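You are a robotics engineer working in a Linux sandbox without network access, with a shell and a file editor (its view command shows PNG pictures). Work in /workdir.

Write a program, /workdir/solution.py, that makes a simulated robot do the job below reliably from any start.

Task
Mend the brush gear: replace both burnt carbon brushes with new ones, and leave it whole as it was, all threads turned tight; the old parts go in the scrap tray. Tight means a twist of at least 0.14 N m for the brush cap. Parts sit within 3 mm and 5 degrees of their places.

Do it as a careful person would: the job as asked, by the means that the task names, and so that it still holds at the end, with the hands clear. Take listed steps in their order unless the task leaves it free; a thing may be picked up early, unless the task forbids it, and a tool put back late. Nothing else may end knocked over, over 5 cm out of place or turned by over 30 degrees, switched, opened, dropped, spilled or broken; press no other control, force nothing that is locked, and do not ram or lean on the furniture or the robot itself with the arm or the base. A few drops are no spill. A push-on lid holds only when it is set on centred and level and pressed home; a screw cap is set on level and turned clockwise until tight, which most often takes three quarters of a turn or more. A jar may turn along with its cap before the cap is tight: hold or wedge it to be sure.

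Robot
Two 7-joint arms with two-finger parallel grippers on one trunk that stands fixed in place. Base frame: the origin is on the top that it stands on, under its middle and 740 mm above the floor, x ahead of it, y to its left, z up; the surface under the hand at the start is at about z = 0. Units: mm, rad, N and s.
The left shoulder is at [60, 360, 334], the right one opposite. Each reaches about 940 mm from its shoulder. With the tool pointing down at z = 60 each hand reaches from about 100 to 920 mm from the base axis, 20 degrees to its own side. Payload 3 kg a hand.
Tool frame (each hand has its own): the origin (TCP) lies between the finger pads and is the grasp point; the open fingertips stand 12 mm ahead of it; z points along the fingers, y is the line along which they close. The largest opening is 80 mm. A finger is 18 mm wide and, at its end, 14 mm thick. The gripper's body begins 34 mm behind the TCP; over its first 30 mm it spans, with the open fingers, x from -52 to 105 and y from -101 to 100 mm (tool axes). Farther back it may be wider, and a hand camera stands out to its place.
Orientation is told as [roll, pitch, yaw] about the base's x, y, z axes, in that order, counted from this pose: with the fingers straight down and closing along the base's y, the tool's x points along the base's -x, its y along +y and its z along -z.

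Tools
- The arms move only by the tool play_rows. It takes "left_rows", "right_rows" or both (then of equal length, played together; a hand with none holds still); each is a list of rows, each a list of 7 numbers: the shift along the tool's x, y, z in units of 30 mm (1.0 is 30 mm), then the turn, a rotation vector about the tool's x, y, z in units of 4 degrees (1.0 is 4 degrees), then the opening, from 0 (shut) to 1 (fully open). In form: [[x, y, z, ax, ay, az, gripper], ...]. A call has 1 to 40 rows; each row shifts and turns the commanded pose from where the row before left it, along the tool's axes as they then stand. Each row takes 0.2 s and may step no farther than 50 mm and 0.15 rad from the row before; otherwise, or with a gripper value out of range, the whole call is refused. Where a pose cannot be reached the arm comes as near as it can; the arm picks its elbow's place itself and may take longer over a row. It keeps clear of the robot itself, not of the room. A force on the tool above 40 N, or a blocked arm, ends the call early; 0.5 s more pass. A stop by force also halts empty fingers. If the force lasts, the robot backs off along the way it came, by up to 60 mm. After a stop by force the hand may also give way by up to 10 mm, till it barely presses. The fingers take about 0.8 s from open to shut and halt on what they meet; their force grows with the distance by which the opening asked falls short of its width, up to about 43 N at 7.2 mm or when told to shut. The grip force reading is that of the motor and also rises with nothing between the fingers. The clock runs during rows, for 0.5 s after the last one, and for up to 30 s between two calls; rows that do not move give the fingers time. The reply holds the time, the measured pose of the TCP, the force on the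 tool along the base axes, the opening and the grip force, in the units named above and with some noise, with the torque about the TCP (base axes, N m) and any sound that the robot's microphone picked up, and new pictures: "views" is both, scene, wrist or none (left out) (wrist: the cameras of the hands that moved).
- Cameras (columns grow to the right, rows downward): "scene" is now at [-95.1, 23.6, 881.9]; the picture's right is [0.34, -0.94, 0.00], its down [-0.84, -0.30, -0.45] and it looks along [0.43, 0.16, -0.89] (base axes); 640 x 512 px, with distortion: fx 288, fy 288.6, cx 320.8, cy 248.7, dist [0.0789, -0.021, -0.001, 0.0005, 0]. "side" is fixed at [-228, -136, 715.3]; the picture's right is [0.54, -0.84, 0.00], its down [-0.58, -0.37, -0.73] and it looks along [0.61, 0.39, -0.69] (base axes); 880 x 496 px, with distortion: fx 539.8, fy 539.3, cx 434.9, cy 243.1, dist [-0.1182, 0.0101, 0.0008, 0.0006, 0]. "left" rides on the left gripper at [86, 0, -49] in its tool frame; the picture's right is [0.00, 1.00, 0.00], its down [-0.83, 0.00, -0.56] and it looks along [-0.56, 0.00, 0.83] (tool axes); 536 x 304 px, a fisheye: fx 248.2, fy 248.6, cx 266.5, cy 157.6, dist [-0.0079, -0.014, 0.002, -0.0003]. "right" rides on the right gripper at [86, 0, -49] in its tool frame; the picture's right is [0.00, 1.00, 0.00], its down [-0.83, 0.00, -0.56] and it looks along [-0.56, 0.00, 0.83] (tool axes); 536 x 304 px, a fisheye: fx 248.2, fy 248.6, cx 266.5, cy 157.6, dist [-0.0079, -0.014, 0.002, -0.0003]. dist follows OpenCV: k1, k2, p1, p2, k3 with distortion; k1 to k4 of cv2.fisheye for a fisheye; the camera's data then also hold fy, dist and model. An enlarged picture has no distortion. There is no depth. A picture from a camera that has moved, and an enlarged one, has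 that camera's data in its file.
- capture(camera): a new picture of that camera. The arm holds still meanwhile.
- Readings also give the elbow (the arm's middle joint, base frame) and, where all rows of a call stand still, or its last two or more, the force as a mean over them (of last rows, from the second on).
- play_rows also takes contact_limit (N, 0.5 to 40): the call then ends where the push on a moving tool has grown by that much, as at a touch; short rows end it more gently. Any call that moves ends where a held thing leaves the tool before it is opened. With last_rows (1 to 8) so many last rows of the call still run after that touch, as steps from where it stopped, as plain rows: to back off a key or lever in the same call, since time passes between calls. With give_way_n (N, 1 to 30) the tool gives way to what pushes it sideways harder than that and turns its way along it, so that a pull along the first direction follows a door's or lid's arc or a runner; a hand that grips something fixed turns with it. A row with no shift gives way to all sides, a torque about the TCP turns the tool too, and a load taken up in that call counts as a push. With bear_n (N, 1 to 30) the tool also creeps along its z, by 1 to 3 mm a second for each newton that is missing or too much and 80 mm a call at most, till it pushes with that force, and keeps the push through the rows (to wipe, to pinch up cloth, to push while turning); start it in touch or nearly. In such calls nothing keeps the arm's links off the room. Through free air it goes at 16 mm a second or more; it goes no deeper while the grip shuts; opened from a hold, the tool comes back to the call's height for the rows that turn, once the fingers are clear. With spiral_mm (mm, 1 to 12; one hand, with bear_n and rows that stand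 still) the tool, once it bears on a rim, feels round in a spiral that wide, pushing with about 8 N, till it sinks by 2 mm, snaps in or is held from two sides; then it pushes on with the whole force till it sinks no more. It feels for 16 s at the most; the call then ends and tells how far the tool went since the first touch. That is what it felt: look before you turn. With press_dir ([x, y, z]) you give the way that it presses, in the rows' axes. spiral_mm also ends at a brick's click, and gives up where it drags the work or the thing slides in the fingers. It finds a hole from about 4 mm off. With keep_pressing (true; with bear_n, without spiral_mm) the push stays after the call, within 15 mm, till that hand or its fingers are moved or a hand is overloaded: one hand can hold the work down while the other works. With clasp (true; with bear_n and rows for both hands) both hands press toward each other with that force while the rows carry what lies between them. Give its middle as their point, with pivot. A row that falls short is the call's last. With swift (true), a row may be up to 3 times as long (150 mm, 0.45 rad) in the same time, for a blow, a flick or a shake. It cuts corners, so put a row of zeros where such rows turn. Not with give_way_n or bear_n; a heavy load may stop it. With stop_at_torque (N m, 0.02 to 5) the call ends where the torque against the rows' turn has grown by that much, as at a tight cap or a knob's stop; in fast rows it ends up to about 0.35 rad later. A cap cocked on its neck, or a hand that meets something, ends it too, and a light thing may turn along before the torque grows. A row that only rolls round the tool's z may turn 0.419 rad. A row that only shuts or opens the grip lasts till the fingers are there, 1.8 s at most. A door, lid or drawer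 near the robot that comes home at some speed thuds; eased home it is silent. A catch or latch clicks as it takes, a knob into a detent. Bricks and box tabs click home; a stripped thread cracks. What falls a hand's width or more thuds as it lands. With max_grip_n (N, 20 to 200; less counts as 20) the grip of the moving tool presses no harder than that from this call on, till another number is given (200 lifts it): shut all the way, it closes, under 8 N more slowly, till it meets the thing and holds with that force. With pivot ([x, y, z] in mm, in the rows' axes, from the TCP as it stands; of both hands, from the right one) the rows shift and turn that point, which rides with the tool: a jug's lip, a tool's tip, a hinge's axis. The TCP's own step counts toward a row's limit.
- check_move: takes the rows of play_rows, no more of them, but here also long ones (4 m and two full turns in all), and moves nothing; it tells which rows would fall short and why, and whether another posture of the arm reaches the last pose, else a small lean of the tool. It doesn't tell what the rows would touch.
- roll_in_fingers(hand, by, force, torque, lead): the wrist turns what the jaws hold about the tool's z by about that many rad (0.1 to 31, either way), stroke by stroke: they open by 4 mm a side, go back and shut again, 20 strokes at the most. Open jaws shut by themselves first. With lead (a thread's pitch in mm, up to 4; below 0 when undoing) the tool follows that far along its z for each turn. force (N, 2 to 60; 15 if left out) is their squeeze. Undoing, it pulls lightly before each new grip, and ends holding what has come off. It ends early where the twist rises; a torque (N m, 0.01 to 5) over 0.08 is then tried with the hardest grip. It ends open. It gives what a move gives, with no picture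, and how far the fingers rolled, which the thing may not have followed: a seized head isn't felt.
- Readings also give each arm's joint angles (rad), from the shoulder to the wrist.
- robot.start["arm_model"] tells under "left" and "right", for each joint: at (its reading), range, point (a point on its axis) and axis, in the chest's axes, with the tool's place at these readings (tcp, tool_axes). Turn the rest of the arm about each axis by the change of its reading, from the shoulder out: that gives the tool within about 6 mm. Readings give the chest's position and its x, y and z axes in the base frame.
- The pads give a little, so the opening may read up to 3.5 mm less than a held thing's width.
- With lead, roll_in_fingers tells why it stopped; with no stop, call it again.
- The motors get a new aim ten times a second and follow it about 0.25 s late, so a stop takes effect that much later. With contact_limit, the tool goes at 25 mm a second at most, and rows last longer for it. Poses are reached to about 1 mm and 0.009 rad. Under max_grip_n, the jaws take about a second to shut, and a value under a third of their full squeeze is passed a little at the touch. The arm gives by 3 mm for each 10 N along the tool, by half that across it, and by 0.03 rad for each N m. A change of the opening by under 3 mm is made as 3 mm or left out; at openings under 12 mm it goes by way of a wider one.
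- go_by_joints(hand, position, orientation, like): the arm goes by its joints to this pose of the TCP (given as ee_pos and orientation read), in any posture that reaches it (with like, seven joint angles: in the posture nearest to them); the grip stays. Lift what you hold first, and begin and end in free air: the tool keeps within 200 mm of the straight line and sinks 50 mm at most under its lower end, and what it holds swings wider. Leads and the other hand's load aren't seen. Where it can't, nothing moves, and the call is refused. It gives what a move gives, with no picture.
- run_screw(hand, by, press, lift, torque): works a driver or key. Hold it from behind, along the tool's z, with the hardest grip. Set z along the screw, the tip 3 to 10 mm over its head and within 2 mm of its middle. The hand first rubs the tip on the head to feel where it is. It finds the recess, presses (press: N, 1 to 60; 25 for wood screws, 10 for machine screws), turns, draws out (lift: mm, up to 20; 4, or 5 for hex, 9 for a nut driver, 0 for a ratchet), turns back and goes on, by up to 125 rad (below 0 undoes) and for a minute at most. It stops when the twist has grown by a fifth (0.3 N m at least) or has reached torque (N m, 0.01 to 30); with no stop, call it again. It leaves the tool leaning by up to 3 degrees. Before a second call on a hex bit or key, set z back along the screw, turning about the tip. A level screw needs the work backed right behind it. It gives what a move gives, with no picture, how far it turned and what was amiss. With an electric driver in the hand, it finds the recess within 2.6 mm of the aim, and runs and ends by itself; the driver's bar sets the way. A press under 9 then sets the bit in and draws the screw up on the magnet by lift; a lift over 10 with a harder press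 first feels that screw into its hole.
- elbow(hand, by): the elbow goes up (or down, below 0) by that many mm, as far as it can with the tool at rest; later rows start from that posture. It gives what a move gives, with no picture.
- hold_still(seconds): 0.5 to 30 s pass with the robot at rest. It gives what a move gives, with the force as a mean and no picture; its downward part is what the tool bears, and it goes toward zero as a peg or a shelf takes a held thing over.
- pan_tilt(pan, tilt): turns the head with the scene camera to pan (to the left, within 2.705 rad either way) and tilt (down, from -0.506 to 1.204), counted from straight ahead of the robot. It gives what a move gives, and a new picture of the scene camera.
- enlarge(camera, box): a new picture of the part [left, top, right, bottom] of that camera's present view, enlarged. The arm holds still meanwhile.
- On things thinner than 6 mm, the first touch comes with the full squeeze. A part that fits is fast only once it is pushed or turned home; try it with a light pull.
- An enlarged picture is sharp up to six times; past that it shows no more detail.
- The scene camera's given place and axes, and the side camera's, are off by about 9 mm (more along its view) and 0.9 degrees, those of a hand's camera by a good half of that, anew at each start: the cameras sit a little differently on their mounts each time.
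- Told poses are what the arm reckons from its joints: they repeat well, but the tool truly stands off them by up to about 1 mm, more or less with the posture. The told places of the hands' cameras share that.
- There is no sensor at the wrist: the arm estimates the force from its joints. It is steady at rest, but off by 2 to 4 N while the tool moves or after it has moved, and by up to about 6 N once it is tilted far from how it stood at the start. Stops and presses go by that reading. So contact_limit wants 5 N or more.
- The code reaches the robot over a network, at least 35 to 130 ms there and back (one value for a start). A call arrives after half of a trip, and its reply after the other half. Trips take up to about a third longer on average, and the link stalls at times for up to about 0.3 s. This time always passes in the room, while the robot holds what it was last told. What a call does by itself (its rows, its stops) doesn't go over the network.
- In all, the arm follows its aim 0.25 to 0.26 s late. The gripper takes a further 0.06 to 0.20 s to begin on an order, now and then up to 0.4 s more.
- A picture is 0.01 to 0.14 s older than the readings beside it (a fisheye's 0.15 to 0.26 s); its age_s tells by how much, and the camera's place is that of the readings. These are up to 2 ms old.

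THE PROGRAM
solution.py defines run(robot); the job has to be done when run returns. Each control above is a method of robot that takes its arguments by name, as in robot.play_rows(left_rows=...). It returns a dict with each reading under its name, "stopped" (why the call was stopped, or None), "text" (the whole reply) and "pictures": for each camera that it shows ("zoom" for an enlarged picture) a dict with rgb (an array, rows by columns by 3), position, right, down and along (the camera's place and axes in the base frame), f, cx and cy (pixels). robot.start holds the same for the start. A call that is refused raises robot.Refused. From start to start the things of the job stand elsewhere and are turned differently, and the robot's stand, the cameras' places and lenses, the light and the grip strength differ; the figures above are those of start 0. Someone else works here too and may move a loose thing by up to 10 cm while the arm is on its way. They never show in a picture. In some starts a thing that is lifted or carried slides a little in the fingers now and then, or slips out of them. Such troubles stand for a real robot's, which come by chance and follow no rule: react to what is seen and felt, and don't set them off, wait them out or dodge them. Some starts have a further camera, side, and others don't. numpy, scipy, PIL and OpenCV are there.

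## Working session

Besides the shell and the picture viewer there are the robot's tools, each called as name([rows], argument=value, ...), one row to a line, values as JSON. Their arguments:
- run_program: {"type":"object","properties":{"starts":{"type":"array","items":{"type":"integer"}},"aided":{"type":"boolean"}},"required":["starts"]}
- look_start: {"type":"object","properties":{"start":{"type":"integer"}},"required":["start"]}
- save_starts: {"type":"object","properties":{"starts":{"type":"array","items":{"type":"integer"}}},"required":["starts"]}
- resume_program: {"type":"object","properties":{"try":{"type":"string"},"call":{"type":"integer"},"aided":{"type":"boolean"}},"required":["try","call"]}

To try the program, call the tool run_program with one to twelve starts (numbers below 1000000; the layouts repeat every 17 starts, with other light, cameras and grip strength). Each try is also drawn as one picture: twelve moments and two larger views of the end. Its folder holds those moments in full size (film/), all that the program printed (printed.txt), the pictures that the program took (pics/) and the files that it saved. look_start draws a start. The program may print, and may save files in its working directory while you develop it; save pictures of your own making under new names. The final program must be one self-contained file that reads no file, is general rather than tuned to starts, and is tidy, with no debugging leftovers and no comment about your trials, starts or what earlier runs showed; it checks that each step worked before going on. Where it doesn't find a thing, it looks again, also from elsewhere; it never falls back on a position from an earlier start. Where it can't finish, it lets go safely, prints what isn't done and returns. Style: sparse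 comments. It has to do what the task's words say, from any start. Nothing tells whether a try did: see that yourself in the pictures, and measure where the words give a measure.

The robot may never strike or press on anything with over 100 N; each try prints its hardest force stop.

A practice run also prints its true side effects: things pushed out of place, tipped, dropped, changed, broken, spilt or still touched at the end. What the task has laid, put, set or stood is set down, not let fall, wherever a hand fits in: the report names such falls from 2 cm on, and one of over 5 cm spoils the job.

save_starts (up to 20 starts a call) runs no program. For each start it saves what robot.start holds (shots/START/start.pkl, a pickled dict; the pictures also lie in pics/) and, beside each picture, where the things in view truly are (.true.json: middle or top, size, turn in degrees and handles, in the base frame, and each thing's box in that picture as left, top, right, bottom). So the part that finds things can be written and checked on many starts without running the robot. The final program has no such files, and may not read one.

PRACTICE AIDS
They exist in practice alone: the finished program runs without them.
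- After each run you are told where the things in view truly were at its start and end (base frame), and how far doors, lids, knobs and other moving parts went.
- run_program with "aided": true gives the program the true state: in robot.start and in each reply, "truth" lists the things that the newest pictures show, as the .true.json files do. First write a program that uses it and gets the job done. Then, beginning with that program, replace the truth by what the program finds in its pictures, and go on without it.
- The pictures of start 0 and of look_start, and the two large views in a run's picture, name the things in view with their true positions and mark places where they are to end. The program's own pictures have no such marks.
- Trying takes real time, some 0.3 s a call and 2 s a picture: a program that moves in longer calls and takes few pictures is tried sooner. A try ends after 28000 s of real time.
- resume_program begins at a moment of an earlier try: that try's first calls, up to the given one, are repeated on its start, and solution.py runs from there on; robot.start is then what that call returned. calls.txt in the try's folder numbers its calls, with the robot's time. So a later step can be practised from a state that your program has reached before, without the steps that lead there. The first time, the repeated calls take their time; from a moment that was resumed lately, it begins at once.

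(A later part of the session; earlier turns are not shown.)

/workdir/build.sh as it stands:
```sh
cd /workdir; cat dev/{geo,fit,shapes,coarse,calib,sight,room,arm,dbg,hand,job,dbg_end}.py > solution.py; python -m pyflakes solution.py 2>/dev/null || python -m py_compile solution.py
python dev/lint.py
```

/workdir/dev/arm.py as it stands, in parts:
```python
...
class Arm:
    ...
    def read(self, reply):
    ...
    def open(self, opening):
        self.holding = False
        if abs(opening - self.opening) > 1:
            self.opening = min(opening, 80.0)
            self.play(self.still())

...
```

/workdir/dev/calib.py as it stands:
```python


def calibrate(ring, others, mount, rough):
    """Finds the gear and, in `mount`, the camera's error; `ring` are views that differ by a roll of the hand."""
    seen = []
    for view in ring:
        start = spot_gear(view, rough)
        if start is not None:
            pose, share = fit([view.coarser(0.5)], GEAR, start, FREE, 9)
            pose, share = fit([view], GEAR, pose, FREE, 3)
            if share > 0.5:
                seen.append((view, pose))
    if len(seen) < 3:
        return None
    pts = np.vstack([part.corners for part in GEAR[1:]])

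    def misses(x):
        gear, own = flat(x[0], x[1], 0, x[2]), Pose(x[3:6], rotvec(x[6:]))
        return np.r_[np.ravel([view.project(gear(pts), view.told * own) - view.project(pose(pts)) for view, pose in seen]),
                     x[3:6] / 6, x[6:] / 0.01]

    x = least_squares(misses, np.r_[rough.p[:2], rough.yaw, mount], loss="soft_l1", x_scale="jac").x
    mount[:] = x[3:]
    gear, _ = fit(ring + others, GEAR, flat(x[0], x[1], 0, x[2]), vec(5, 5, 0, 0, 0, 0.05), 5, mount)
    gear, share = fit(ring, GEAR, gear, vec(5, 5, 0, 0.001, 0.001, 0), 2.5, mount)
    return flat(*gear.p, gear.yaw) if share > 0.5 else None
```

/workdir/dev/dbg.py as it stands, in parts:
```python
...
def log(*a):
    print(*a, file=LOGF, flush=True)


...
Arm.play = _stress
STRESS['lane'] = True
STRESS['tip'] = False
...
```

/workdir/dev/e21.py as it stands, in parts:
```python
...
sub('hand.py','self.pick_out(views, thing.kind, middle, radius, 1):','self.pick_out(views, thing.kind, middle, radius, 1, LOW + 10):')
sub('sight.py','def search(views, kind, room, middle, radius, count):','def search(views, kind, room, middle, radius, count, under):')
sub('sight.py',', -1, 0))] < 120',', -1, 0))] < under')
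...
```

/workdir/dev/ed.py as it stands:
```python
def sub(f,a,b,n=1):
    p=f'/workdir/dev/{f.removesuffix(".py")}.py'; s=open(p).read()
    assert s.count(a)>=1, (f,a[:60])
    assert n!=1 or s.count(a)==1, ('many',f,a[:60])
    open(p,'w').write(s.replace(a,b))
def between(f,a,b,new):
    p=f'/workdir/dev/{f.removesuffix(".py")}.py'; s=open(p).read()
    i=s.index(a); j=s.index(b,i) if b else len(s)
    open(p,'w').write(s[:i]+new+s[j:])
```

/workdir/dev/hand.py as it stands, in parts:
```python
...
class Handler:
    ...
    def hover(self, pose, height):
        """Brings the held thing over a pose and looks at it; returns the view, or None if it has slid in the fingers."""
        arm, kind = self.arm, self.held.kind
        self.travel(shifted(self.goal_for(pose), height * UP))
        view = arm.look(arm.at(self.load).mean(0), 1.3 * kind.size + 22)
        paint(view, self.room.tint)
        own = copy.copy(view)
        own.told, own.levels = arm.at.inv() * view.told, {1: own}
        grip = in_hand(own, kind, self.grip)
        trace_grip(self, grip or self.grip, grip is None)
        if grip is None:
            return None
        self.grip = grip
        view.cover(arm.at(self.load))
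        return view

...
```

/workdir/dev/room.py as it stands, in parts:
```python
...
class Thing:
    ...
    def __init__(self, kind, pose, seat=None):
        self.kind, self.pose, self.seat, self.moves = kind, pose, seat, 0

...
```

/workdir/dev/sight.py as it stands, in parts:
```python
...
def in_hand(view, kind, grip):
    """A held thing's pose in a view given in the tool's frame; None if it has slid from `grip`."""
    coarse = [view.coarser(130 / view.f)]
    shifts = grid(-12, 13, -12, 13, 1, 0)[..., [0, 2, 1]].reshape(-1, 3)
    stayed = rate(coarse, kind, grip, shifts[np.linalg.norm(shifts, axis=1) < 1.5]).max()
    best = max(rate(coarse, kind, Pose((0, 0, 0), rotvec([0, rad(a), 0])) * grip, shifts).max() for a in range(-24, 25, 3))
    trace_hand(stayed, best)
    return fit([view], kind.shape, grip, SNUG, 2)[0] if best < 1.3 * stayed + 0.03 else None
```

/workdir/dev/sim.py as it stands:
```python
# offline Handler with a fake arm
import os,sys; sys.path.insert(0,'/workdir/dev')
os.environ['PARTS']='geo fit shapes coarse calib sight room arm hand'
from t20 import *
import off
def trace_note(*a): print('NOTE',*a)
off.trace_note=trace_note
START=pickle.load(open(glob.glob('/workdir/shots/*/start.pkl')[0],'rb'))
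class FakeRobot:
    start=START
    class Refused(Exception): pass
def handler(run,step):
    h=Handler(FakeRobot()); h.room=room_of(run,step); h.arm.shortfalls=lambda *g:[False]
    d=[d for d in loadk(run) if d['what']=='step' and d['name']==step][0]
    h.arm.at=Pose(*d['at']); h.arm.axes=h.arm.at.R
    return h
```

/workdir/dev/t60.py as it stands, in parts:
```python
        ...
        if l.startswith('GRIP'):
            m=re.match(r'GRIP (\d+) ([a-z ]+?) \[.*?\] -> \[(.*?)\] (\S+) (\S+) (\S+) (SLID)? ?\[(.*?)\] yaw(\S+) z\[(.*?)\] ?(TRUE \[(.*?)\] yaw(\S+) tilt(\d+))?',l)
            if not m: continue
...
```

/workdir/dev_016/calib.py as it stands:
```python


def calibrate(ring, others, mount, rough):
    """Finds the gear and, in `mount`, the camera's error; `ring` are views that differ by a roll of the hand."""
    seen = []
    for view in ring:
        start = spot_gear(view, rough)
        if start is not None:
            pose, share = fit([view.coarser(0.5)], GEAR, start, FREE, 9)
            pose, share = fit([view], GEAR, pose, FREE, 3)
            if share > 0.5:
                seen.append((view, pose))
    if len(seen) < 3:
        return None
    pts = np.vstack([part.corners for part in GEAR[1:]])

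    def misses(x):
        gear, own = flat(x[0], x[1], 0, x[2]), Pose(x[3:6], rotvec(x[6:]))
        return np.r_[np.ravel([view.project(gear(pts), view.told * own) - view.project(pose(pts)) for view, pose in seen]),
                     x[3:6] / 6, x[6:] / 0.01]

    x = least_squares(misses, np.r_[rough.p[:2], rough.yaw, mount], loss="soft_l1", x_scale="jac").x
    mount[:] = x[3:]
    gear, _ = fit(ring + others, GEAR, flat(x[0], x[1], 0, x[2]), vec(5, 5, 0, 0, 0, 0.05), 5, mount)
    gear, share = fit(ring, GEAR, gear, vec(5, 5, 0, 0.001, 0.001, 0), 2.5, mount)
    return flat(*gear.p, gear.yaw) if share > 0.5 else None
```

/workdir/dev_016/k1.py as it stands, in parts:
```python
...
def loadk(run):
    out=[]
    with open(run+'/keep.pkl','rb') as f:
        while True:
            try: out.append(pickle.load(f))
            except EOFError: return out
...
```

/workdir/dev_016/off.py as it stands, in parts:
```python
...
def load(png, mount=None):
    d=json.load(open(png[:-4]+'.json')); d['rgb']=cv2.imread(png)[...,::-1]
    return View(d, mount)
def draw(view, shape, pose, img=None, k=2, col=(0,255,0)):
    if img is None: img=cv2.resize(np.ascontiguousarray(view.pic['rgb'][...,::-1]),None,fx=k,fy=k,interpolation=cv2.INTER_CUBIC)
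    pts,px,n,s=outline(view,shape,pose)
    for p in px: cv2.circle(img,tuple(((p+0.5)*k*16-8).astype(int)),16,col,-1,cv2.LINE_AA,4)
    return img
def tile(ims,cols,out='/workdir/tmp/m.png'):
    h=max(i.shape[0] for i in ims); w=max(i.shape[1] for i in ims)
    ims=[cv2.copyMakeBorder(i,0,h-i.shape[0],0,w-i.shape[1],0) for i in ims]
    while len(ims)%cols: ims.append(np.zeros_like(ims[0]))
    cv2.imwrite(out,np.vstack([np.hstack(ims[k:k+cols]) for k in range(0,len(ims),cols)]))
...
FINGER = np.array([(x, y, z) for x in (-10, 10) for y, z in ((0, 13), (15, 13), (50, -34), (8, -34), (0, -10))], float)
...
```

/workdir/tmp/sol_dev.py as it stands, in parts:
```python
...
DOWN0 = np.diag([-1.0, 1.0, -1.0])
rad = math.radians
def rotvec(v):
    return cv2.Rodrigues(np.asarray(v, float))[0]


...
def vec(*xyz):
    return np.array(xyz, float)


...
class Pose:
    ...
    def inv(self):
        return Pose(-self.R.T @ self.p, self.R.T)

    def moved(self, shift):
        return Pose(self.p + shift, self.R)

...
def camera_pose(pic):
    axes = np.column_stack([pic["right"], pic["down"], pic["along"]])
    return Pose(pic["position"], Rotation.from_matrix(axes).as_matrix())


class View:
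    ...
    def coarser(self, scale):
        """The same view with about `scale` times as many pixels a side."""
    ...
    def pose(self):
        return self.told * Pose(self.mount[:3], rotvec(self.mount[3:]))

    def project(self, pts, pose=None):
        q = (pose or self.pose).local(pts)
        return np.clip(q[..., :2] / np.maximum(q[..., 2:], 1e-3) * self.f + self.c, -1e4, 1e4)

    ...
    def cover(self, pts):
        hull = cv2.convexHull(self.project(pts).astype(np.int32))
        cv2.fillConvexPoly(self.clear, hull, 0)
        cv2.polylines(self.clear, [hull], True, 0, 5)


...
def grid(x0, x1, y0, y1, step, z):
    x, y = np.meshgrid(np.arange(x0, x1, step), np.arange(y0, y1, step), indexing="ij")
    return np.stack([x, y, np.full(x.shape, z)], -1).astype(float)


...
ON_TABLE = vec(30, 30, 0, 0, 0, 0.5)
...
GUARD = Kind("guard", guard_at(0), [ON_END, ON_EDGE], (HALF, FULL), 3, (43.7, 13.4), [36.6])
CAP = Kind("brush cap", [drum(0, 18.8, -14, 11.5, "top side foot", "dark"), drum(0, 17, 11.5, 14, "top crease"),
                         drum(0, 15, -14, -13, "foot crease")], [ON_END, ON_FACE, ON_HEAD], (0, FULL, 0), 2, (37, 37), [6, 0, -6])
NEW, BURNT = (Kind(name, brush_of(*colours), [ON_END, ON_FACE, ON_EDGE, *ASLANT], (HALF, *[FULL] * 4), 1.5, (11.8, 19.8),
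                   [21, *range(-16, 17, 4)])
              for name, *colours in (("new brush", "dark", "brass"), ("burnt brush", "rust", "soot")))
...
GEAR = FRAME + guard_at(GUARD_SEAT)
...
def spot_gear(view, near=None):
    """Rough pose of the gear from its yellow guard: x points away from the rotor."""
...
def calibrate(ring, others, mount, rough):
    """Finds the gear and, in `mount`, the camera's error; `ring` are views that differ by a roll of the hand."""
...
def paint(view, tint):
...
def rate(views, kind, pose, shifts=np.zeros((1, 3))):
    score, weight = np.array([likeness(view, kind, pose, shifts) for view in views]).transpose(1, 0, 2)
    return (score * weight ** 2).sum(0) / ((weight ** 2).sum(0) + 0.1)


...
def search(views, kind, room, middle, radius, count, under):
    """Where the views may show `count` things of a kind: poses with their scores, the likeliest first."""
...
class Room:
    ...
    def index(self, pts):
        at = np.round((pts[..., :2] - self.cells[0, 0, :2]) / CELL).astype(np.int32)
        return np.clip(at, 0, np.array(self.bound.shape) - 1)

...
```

```bash
cd /workdir; cat dev/geo.py dev/shapes.py dev/coarse.py; grep -n "^GEAR" runs/052_start1/log.txt runs/040_start1/log.txt | sed 's/  */ /g' | cut -c1-200;  ls runs/054_start1/pics | grep zoom.png | head -10 | tr '\n' ' '
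```

```text
import contextlib
import copy
import functools
import itertools
import math
import re

import cv2
import numpy as np
from scipy.optimize import least_squares
from scipy.spatial.transform import Rotation

UP = np.array([0.0, 0.0, 1.0])
DOWN0 = np.diag([-1.0, 1.0, -1.0])
rad = math.radians


def rotvec(v):
    return cv2.Rodrigues(np.asarray(v, float))[0]


def rot_z(a):
    return rotvec([0, 0, a])


def vec(*xyz):
    return np.array(xyz, float)


def wrap(a, period=2 * math.pi):
    return (a + period / 2) % period - period / 2


def ramp(x, zero, one):
    return np.clip((x - zero) / (one - zero), 0, 1)


class Pose:
    def __init__(self, p, R):
        self.p, self.R = np.array(p, float), np.array(R, float)

    def __call__(self, pts):
        return np.asarray(pts, float) @ self.R.T + self.p

    def __mul__(self, other):
        return Pose(self(other.p), self.R @ other.R)

    def local(self, pts):
        return (np.asarray(pts, float) - self.p) @ self.R

    def inv(self):
        return Pose(-self.R.T @ self.p, self.R.T)

    def moved(self, shift):
        return Pose(self.p + shift, self.R)

    @property
    def yaw(self):
        return math.atan2(self.R[1, 0], self.R[0, 0])


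def flat(x, y, z, yaw):
    return Pose((x, y, z), rot_z(yaw))


def camera_pose(pic):
    axes = np.column_stack([pic["right"], pic["down"], pic["along"]])
    return Pose(pic["position"], Rotation.from_matrix(axes).as_matrix())


class View:
    """An enlarged picture with its camera; `mount` is how the camera sits off its told place."""

    def __init__(self, pic, mount=None):
        self.pic = pic
        self.told, self.f, self.c = camera_pose(pic), pic["f"], vec(pic["cx"], pic["cy"])
        self.mount = np.zeros(6) if mount is None else mount
        self.soft = cv2.GaussianBlur(np.asarray(pic["rgb"], np.float32), (0, 0), 0.9) + 2
        self.h, self.w = self.soft.shape[:2]
        self.clear = np.pad(np.ones((self.h - 4, self.w - 4), np.float32), 2)
        level = cv2.GaussianBlur(self.soft.mean(-1), (0, 0), 3)[..., None] + 0.2 * np.median(self.soft)
        self.slope = np.dstack([np.gradient(self.soft, axis=1), np.gradient(self.soft, axis=0)]) / level
        self.depth, self.colour, self.levels = np.full((self.h, self.w), 1e4, np.float32), {}, {1: self}
        self.grain = max(0.006, np.percentile(np.linalg.norm(self.slope[..., :3], axis=-1), 45))

    def coarser(self, scale):
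        """The same view with about `scale` times as many pixels a side."""
        k = 2 ** -round(-math.log2(min(scale, 1)))
        if k not in self.levels:
            def shrink(img, how=cv2.INTER_AREA):
                return cv2.resize(img, None, fx=k, fy=k, interpolation=how)

            cx, cy = (self.c + 0.5) * k - 0.5
            small = View({**self.pic, "rgb": shrink(self.pic["rgb"]), "f": self.f * k, "cx": cx, "cy": cy}, self.mount)
            small.told = self.told
            small.clear *= shrink(self.clear) > 0.99
            small.depth = shrink(self.depth, cv2.INTER_NEAREST)
            small.colour = {name: shrink(img) for name, img in self.colour.items()}
            self.levels[k] = small
        return self.levels[k]

    @property
    def pose(self):
        return self.told * Pose(self.mount[:3], rotvec(self.mount[3:]))

    def project(self, pts, pose=None):
        q = (pose or self.pose).local(pts)
        return np.clip(q[..., :2] / np.maximum(q[..., 2:], 1e-3) * self.f + self.c, -1e4, 1e4)

    def shows(self, pts):
        """Pixels of some points, and whether neither a finger nor a known thing hides them."""
        px = self.project(pts)
        return px, (sample(self.clear, px) > 0.99) & (self.pose.local(pts)[..., 2] < sample(self.depth, px) + 4)

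    def cover(self, pts):
        hull = cv2.convexHull(self.project(pts).astype(np.int32))
        cv2.fillConvexPoly(self.clear, hull, 0)
        cv2.polylines(self.clear, [hull], True, 0, 5)


def sample(img, px, how=cv2.INTER_LINEAR):
    shape = px.shape[:-1]
    m = px.reshape(-1, 2).astype(np.float32)
    pad = 1024 - len(m) % 1024
    m = np.vstack([m, np.zeros((pad, 2), np.float32)]).reshape(-1, 1024, 2)
    out = cv2.remap(img, m, None, how, borderMode=cv2.BORDER_REPLICATE)
    out = out.reshape(-1, *img.shape[2:])
    return out[:len(out) - pad].reshape(*shape, *img.shape[2:])


def grid(x0, x1, y0, y1, step, z):
    x, y = np.meshgrid(np.arange(x0, x1, step), np.arange(y0, y1, step), indexing="ij")
    return np.stack([x, y, np.full(x.shape, z)], -1).astype(float)


class Kind:
    """A sort of loose thing: its parts, how it can rest, and across which widths and where along its z it is held."""

    def __init__(self, name, shape, rests, period, step, widths=(), holds=(0,)):
        self.name, self.shape, self.rests, self.period, self.step = name, shape, rests, period, step
        self.widths, self.holds, self.hold = widths, holds, holds[0]
        self.corners = np.vstack([part.corners for part in shape])
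        self.skin = np.vstack([self.corners] + [part.skin[:, 0] for part in shape])
        self.size = np.linalg.norm(np.ptp(self.corners, axis=0)) / 2

    def resting(self, x, y, floor, yaw, rest=np.eye(3)):
        R = rot_z(yaw) @ rest
        return Pose((x, y, floor - (self.corners @ R[2]).min()), R)


ALL, HALF, FULL = "top side foot crease", math.pi, 2 * math.pi
ON_END, ON_FACE, ON_EDGE, ON_HEAD = np.eye(3), rotvec([0, HALF / 2, 0]), rotvec([HALF / 2, 0, 0]), rotvec([HALF, 0, 0])
ASLANT = [ON_FACE @ rot_z(rad(roll)) for roll in (-50, 50)]

# The gear's frame lies on the table under the middle of the guard; x points away from the rotor.
PLATE = (-213.6, 115.3, -59.2, 55.3)
PLATE_TOP, DECK_TOP, NECK_TOP, TRAY_FLOOR = 8.0, 74.0, 88.0, 4.0
HOLDERS, BRUSH_SEAT, CAP_SEAT, GUARD_SEAT, CAP_LEAD = (35.0, -35.0), 81.0, 94.0, 93.4, 2.0
FRAME = [block(*PLATE, 0, PLATE_TOP), block(-63.5, 63.5, -54.6, 27.8, 65, DECK_TOP),
         block(-210, -63, -28, 28, 8, 70, ""), block(63, 99, -20, 20, 8, 64, ""), block(-56, 56, -50, 20, 8, 65, ""),
         block(-56, -42, -51, -37, DECK_TOP, 80, ""), block(42, 56, -51, -37, DECK_TOP, 80, "")]
HOLDER = [drum(0, 18.5, DECK_TOP, 80, "top crease"), drum(0, 14.5, 80, NECK_TOP, "top"),
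          block(-6.5, 6.5, -10.5, 10.5, NECK_TOP - 1, NECK_TOP, "top crease", None, 1.0)]


def guard_at(z):
    return [block(-58.5, 58.5, -23.5, 23.5, z - 19.4, z + 19.4, ALL, "brass"), block(-22, 22, -7, 7, z + 18.6, z + 40.6, "", "brass")]


def brush_of(body, head):
    return [block(-6, 6, -10, 10, -23, 20.6, "top side foot", body), block(-6, 6, -10, 10, 20.6, 23, ALL, head, 2)]


GUARD = Kind("guard", guard_at(0), [ON_END, ON_EDGE], (HALF, FULL), 3, (43.7, 13.4), [36.6])
CAP = Kind("brush cap", [drum(0, 18.8, -14, 11.5, "top side foot", "dark"), drum(0, 17, 11.5, 14, "top crease"),
                         drum(0, 15, -14, -13, "foot crease")], [ON_END, ON_FACE, ON_HEAD], (0, FULL, 0), 2, (37, 37), [6, 0, -6])
NEW, BURNT = (Kind(name, brush_of(*colours), [ON_END, ON_FACE, ON_EDGE, *ASLANT], (HALF, *[FULL] * 4), 1.5, (11.8, 19.8),
                   [21, *range(-16, 17, 4)])
              for name, *colours in (("new brush", "dark", "brass"), ("burnt brush", "rust", "soot")))
WALLS = [(-64, 64, 47, 49), (-64, 64, -49, -47), (67, 69, -44, 44), (-69, -67, -44, 44)]
TRAY = Kind("scrap tray", [block(-66, 66, -46, 46, 0, TRAY_FLOOR, "foot", "red", 6)]
            + [block(*wall, TRAY_FLOOR, 30, "top", None, 6) for wall in WALLS], [ON_END], (HALF,), 4)
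GEAR = FRAME + guard_at(GUARD_SEAT)


def stamp(votes, step, half, turns):
    """How well a rectangle covers the votes round each cell of a grid at its best turn, and that turn."""
    gap = max(step, 0.35 * min(half))
    count = math.ceil((np.hypot(*half) + 4 * gap) / step)
    cells = grid(-count, count + 1, -count, count + 1, 1, 0) * step
    scores = []
    for a in turns:
        out = (np.abs(cells @ rot_z(a))[..., :2] - half).max(-1)
        core, ring = out < 0, (out > gap) & (out < 3.5 * gap)
        scores.append(cv2.filter2D(votes.astype(np.float32), -1, core / core.sum() - ring / ring.sum()))
    return np.max(scores, 0), turns[np.argmax(scores, 0)]


def yellowness(rgb):
    r, g, b = np.moveaxis(rgb, -1, 0)
    return ramp(np.log(g / b), 0.45, 0.75) * ramp(np.log(r / g), 0.55, 0.4) * (r > 0.9 * g)


def spot_gear(view, near=None):
    """Rough pose of the gear from its yellow guard: x points away from the rotor."""
    if near is None:
        pts, turns = grid(0, 900, -500, 700, 4, 112), np.arange(0, math.pi, rad(5))
    else:
        pts, turns = grid(-140, 141, -140, 141, 4, 105) + near.p, near.yaw + np.radians(np.arange(-8, 9, 2))
    px, seen = view.shows(pts)
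    score, yaw = stamp(sample(yellowness(view.soft), px) * seen, 4, (58, 24), turns)
    best = np.unravel_index(score.argmax(), score.shape)
    if score[best] < 0.55:
        return None
    poses = [flat(*pts[best][:2], 0, yaw[best] + turn) for turn in ((0, math.pi) if near is None else (0,))]
    rotor = grid(-200, -120, -40, 41, 8, 10)
    return min(poses, key=lambda g: np.median(sample(view.soft.mean(-1), view.project(g(rotor)))))
runs/052_start1/log.txt:28:GEAR guard [323. 99.5 0. ] yaw45.0 z[ 0. 0. 100.] TRUE [325.0, 99.0, 104.0] yaw-135.0 tilt0 [-6.3 -1.6 9.5 3.1 -2.9 12.1]
runs/040_start1/log.txt:12:GEAR guard [323.2 99.5 0. ] yaw45.1 z[ 0. 0. 100.] TRUE [325.0, 99.0, 104.0] yaw-135.0 tilt0 [-6.4 -1.7 9.3 1.8 -2.4 11.9]
010_zoom.png 016_zoom.png 022_zoom.png 027_zoom.png 031_zoom.png 037_zoom.png 043_zoom.png 049_zoom.png 055_zoom.png 066_zoom.png 
```

```bash
cd /workdir/dev; cat > t61.py <<'E'
from off import *
def views_of(run):
    calls=[l.split() for l in open(run+'/calls.txt')]
    P=sorted(glob.glob(run+'/pics/*_zoom.png'))[:9]
    return P
def prep(run):
    P=views_of(run); mount=np.zeros(6)
    rough=spot_gear(load(P[0])); V=[load(p,mount) for p in P[1:9]]
    for v in V:
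        d=v.told
        at=d*LENS.inv()
        for side in (-1,1): v.cover(at((FINGER+[0,40,0])*[1,side,1]))
    return V,mount,rough
import pickle
s=pickle.load(open(sorted(glob.glob('/workdir/shots/*/start.pkl'))[0],'rb'))
LENS=Pose(s['right_ee_pos'],Rotation.from_euler('xyz',s['right_orientation']).as_matrix()@DOWN0).inv()*camera_pose(s['pictures']['right'])
if __name__=='__main__':
  for run in sys.argv[1:]:
    V,mount,rough=prep('/workdir/runs/'+run)
    print(run,rough.p,math.degrees(rough.yaw),[v.told.p.round().tolist() for v in V])
    _fit=fit
    def fit(views,shape,pose,freedom=ON_TABLE,span=3.0,mount=None):
        if mount is not None: print('  in ',pose.p,round(math.degrees(pose.yaw),2),mount*[1,1,1,1e3,1e3,1e3])
        r=_fit(views,shape,pose,freedom,span,mount)
        if span==3 or mount is not None: print('  fit',r[0].p,Rotation.from_matrix(r[0].R).as_euler('xyz',degrees=True),round(r[1],2),'' if mount is None else mount*[1,1,1,1e3,1e3,1e3])
        return r
    g=calibrate(V[2:6],V[:2]+V[6:],mount,rough)
    print([round(_fit([v],GEAR,g,vec(.001,0,0,0,0,0),2.5)[1],2) for v in V])
    fit=_fit
E
python t61.py 054_start1 052_start1
```

```text
054_start1 [304.  96.   0.] 45.0 [[533.0, -77.0, 390.0], [243.0, 36.0, 388.0], [233.0, 146.0, 279.0], [246.0, 30.0, 279.0], [369.0, 42.0, 279.0], [358.0, 163.0, 279.0], [472.0, 371.0, 339.0], [311.0, 212.0, 340.0]]
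[np.float64(0.58), np.float64(0.91), np.float64(0.98), np.float64(0.98), np.float64(0.82), np.float64(0.91), np.float64(0.36), np.float64(0.49)]
052_start1 [304.  96.   0.] 45.0 [[534.0, -76.0, 389.0], [242.0, 35.0, 389.0], [233.0, 146.0, 280.0], [247.0, 31.0, 279.0], [368.0, 42.0, 279.0], [358.0, 162.0, 279.0], [471.0, 374.0, 339.0], [311.0, 212.0, 339.0]]
[np.float64(0.36), np.float64(0.87), np.float64(0.98), np.float64(0.97), np.float64(0.73), np.float64(0.94), np.float64(0.95), np.float64(1.0)]
```

```bash
cd /workdir/dev; sed -i 's/^    g=calibrate/    import off; off.fit=fit\n    g=calibrate/; s/^    fit=_fit/    fit=off.fit=_fit/; s/print(\[round(_fit(\[v\],GEAR,g,vec(.001,0,0,0,0,0),2.5)\[1\],2) for v in V\])/print(np.array([_fit([v],GEAR,g,vec(.001,0,0,0,0,0),2.5)[1] for v in V]))/' t61.py; python t61.py 054_start1 052_start1 | grep -v "_start"
```

```text
  fit [323.78 106.39   8.04] [-0.19  0.38 45.75] 0.98 
  fit [315.93 100.86   9.42] [-0.29 -0.01 45.51] 0.97 
  fit [323.27  90.91   8.23] [-1.47 -0.1  45.86] 0.96 
  fit [326.74  95.43   9.07] [ 0.17 -0.56 45.8 ] 0.81 
  in  [321.   103.87   0.  ] 59.04 [ -25.67    0.63   11.09    0.75  132.94 -190.96]
  fit [322.86 100.06   0.  ] [ 0.    0.   46.41] 0.8 [-8.43 -1.47  9.13  2.37 11.06 -6.59]
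  in  [322.86 100.06   0.  ] 46.41 [-8.43 -1.47  9.13  2.37 11.06 -6.59]
  fit [322.74  99.99   0.  ] [-0.    0.01 46.41] 0.92 [-8.32 -1.15  9.29  4.12 10.89 -7.46]
[0.58 0.91 0.98 0.98 0.82 0.91 0.36 0.49]
  fit [323.76 106.47   8.61] [-0.18  0.38 45.72] 0.98 
  fit [316.01 100.85   9.48] [-0.28 -0.   45.49] 0.97 
  fit [323.57  90.95   8.18] [-1.45 -0.08 45.58] 0.96 
  fit [326.45  95.08   9.25] [ 0.21 -0.35 45.77] 0.79 
  in  [322.51  99.21   0.  ] 45.03 [-5.67 -2.45  9.29  0.51 -4.31 10.73]
  fit [323.06  99.57   0.  ] [ 0.    0.   45.02] 0.84 [-6.77 -1.18  9.58  4.92 -0.78 12.66]
  in  [323.06  99.57   0.  ] 45.02 [-6.77 -1.18  9.58  4.92 -0.78 12.66]
  fit [322.98  99.51   0.  ] [-0.    0.02 45.02] 0.91 [-6.31 -1.56  9.5   3.07 -2.92 12.11]
[0.36 0.87 0.98 0.97 0.73 0.94 0.95 1.  ]
```

```bash
cd /workdir/dev; cat > t62.py <<'E'
from t61 import *
import off
src=open('/workdir/dev/calib.py').read()
var=sys.argv[1]
new=src
if var!='0':
    new=src.replace("for view, pose in seen]),","for view, pose in seen]) / %s,"%var)
exec(new,off.__dict__)
R=[]
runs=sorted(glob.glob('/workdir/runs/04[6-9]_*')+glob.glob('/workdir/runs/05[0124]_*'))
for run in runs:
    try: l=[l for l in open(run+'/log.txt') if l.startswith('GEAR')][0]
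    except Exception: continue
    m=re.search(r'TRUE \[(.*?)\]',l)
    if not m: continue
    t=np.array(m[1].split(','),float)[:2]
    t=min([(290,63.6),(325.3,99),(254.6,28.3),(219.2,-7.1)],key=lambda c:math.dist(c,t))
    V,mount,rough=prep(run)
    ring=[v for v in V if abs(v.told.p[2]-279)<15]
    if len(ring)!=4: continue
    first=[]
    _fit=fit
    def spy(views,shape,pose,freedom=ON_TABLE,span=3.0,mount=None):
        if mount is not None: first.append(math.degrees(pose.yaw))
        return _fit(views,shape,pose,freedom,span,mount)
    off.fit=spy
    g=off.calibrate(ring,[v for v in V if v not in ring],mount,rough)
    off.fit=_fit
    R.append([*(g.p[:2]-t),math.degrees(g.yaw)-45,first[0]-45])
R=np.array(R); print(var,len(R),'rms',np.sqrt((R**2).mean(0)),'max',abs(R).max(0))
E
(python t62.py 0 > ../tmp/a.txt 2>&1 &); python t62.py 6; sleep 3; cat ../tmp/a.txt; python t62.py 15
```

```text
6 40 rms [1.17 0.93 0.1  0.34] max [2.47 2.05 0.23 0.73]
0 40 rms [1.17 0.94 0.3  2.26] max [ 2.56  2.05  1.41 14.04]
15 40 rms [1.17 0.93 0.1  0.33] max [2.46 2.05 0.23 0.66]
```

```bash
cd /workdir/dev; python - <<'E'
from ed import *
sub('calib.py','''        return np.r_[np.ravel([view.project(gear(pts), view.told * own) - view.project(pose(pts)) for view, pose in seen]),
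                     x[3:6] / 6, x[6:] / 0.01]''','''        off = [view.project(gear(pts), view.told * own) - view.project(pose(pts)) for view, pose in seen]
        return np.r_[np.ravel(off) / math.sqrt(len(pts)), x[3:6] / 6, x[6:] / 0.01]''')
E
cat > t63.py <<'E'
from sim import *
KINDS={k.name:k for k in (GUARD,CAP,NEW)}
ims=[]
for run,no in [('046_start62',335),('046_start62',354),('042_start54',274),('054_start1',344),('040_start1',180),('046_start66',230),('049_start63',244),('051_start83',409),('040_start11',694),('047_start83',306)]:
    d=[d for d in loadk('/workdir/runs/'+run) if d['what']=='grip' and d['call']==no][0]
    at,grip,kind=Pose(*d['at']),Pose(*d['grip']),KINDS[d['kind']]
    v=load(f'/workdir/runs/{run}/pics/{no:03d}_zoom.png',d['mount'])
    for side in (-1,1): v.cover(at((FINGER+[0,d['width']/2,0])*[1,side,1]))
    paint(v,d['tint']); v.told=at.inv()*v.told
    coarse=[v.coarser(130/v.f)]
    shifts=grid(-12,13,-12,13,1,0)[...,[0,2,1]].reshape(-1,3)
    S=np.array([rate(coarse,kind,Pose((0,0,0),rotvec([0,rad(a),0]))*grip,shifts) for a in range(-24,25,3)])
    a,k=np.unravel_index(S.argmax(),S.shape)
    near=np.linalg.norm(shifts,axis=1)
    print(run,no,kind.name,'best',S.max().round(2),3*a-24,shifts[k],'r1.5',S[8][near<1.5].max().round(2),'r2.5',S[8][near<2.5].max().round(2))
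    if len(ims)<4:
        im=draw(v,kind.shape,grip,k=1); im=draw(v,kind.shape,(Pose((0,0,0),rotvec([0,rad(3*a-24),0]))*grip).moved(shifts[k]),im,1,(0,0,255)); ims.append(cv2.resize(im,(480,480)))
tile(ims,4)
E
python t63.py
```

```text
046_start62 335 guard best 0.2 18 [-8.  0.  3.] r1.5 0.02 r2.5 0.02Traceback (most recent call last):
  File "/workdir/dev/t63.py", line 7, in <module>
    v=load(f'/workdir/runs/{run}/pics/{no:03d}_zoom.png',d['mount'])
  File "/workdir/dev/off.py", line 8, in load
    d=json.load(open(png[:-4]+'.json')); d['rgb']=cv2.imread(png)[...,::-1]
                ~~~~^^^^^^^^^^^^^^^^^^
FileNotFoundError: [Errno 2] No such file or directory: '/workdir/runs/046_start62/pics/354_zoom.json'
```

```bash
cd /workdir; ls runs/046_start62/pics | grep zoom.png | tail -6 | tr '\n' ' '; grep -c . runs/046_start62/calls.txt; grep enlarge runs/046_start62/calls.txt | tail -5; grep -n "def pic\|zoom" dev/sim.py | head
```

```text
379_zoom.png 390_zoom.png 399_zoom.png 410_zoom.png 419_zoom.png 426_zoom.png 383
346 523.0 s enlarge
354 532.6 s enlarge
365 546.8 s enlarge
373 556.6 s enlarge
380 567.7 s enlarge
```

```bash
cd /workdir/dev; python - <<'E'
from ed import *
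sub('t63.py',"v=load(f'/workdir/runs/{run}/pics/{no:03d}_zoom.png',d['mount'])","k=[int(l.split()[0]) for l in open(f'/workdir/runs/{run}/calls.txt') if 'enlarge' in l].index(no); v=load(sorted(glob.glob(f'/workdir/runs/{run}/pics/*_zoom.png'))[k],d['mount'])")
E
python t63.py
```

```text
046_start62 335 guard best 0.43 -15 [11.  0. 12.] r1.5 0.28 r2.5 0.37
046_start62 354 guard best 0.44 0 [0. 0. 4.] r1.5 0.3 r2.5 0.4
042_start54 274 guard best 0.58 0 [2. 0. 3.] r1.5 0.28 r2.5 0.43
054_start1 344 new brush best 0.71 3 [-3.  0.  2.] r1.5 0.52 r2.5 0.52
040_start1 180 new brush best 0.69 3 [-3.  0.  3.] r1.5 0.49 r2.5 0.51
046_start66 230 new brush best 0.69 0 [-2.  0.  5.] r1.5 0.49 r2.5 0.65
049_start63 244 new brush best 0.69 3 [-6.  0.  7.] r1.5 0.51 r2.5 0.66
051_start83 409 guard best 0.62 0 [0. 0. 5.] r1.5 0.39 r2.5 0.45
040_start11 694 guard best 0.65 0 [2. 0. 4.] r1.5 0.43 r2.5 0.57
047_start83 306 brush cap best 0.38 -24 [ 5.  0. 12.] r1.5 0.2 r2.5 0.2
```

View /workdir/tmp/m.png

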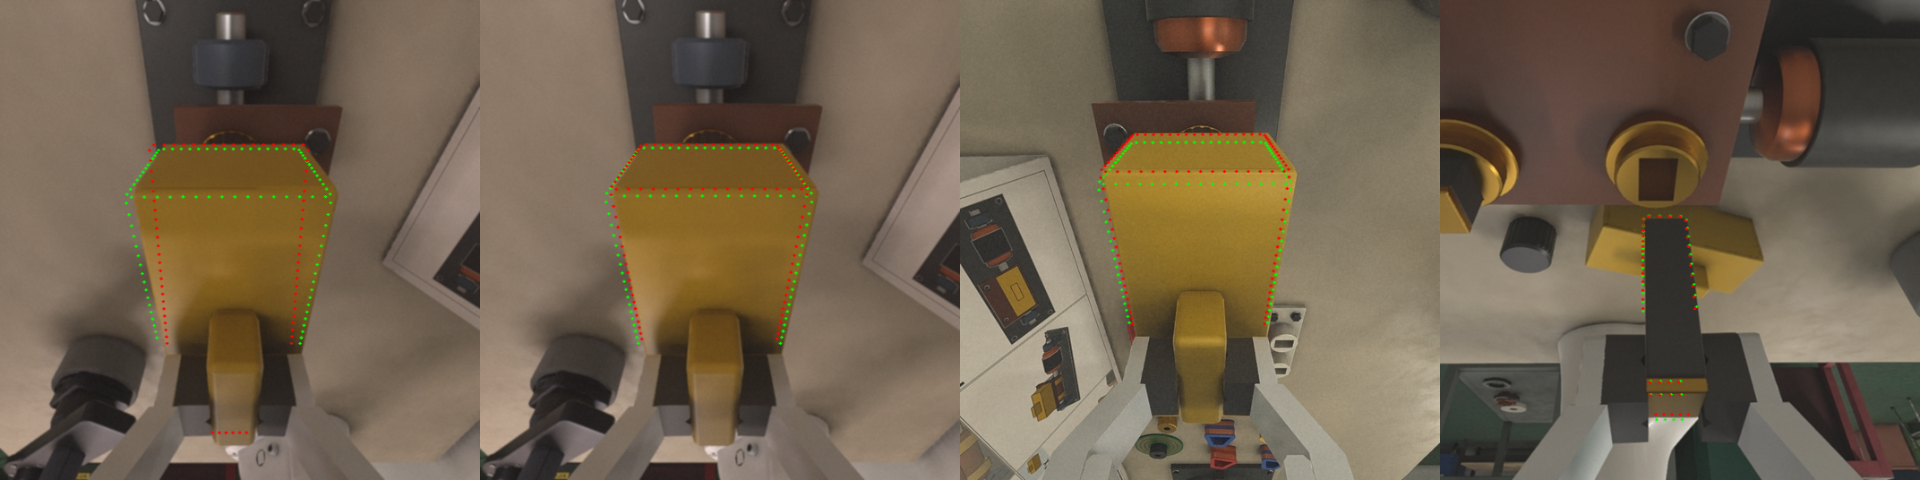

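```bash
cd /workdir/dev; python - <<'E'
from ed import *
sub('sight.py','''shifts[np.linalg.norm(shifts, axis=1) < 1.5]).max()''','''vec(*itertools.product((-1.2, 0, 1.2), repeat=3))).max()''')
sub('room.py','''self.kind, self.pose, self.seat, self.moves = kind, pose, seat, 0''','''self.kind, self.pose, self.seat = kind, pose, seat
        self.moves = self.slides = 0''')
sub('hand.py','''        if grip is None:
            return None
        self.grip = grip
''','''        # What seems to slide every time is left to the feel of the fit.
        if grip is None and self.held.slides < 2:
            self.held.slides += 1
            return None
        self.grip = grip or self.grip
''')
sub('t63.py',"'r2.5',S[8][near<2.5].max().round(2))","'new',rate(coarse,kind,grip,vec(*itertools.product((-1.2,0,1.2),repeat=3))).max().round(2),in_hand(v,kind,grip) is None)")
sub('dbg.py',"STRESS['lane'] = True","STRESS['lane'] = False")
E
python t63.py; cd ..; bash build.sh
```

```text
attr? 1082 job __dict__
unused: ['TRUTH', 'VERBOSE']Traceback (most recent call last):
  File "/workdir/dev/t63.py", line 15, in <module>
    print(run,no,kind.name,'best',S.max().round(2),3*a-24,shifts[k],'r1.5',S[8][near<1.5].max().round(2),'new',rate(coarse,kind,grip,vec(*itertools.product((-1.2,0,1.2),repeat=3))).max().round(2),in_hand(v,kind,grip) is None)
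                                                                                                                                                                                                    ~~~~~~~^^^^^^^^^^^^^
  File "<string>", line 162, in in_hand
NameError: name 'trace_hand' is not defined. Did you mean: 'trace_seed'?
```

```bash
cd /workdir/dev; sed -i 's/^ims=\[\]/ims=[]; in_hand.__globals__["trace_hand"]=lambda *a:None/' t63.py; python t63.py
```

```text
046_start62 335 guard best 0.43 -15 [11.  0. 12.] r1.5 0.28 new 0.61 False
046_start62 354 guard best 0.44 0 [0. 0. 4.] r1.5 0.3 new 0.64 False
042_start54 274 guard best 0.58 0 [2. 0. 3.] r1.5 0.28 new 0.42 True
054_start1 344 new brush best 0.71 3 [-3.  0.  2.] r1.5 0.52 new 0.52 True
040_start1 180 new brush best 0.69 3 [-3.  0.  3.] r1.5 0.49 new 0.51 False
046_start66 230 new brush best 0.69 0 [-2.  0.  5.] r1.5 0.49 new 0.57 False
049_start63 244 new brush best 0.69 3 [-6.  0.  7.] r1.5 0.51 new 0.62 False
051_start83 409 guard best 0.62 0 [0. 0. 5.] r1.5 0.39 new 0.42 True
040_start11 694 guard best 0.65 0 [2. 0. 4.] r1.5 0.43 new 0.49 False
047_start83 306 brush cap best 0.38 -24 [ 5.  0. 12.] r1.5 0.2 new 0.2 True
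```

```bash
cd /workdir/dev; sed -i 's/itertools.product((-1.2, 0, 1.2), repeat=3)/itertools.product((-1, 0, 1), repeat=3)/' sight.py; cd ..; bash build.sh
```

```text
attr? 1082 job __dict__
unused: ['VERBOSE', 'TRUTH']
```

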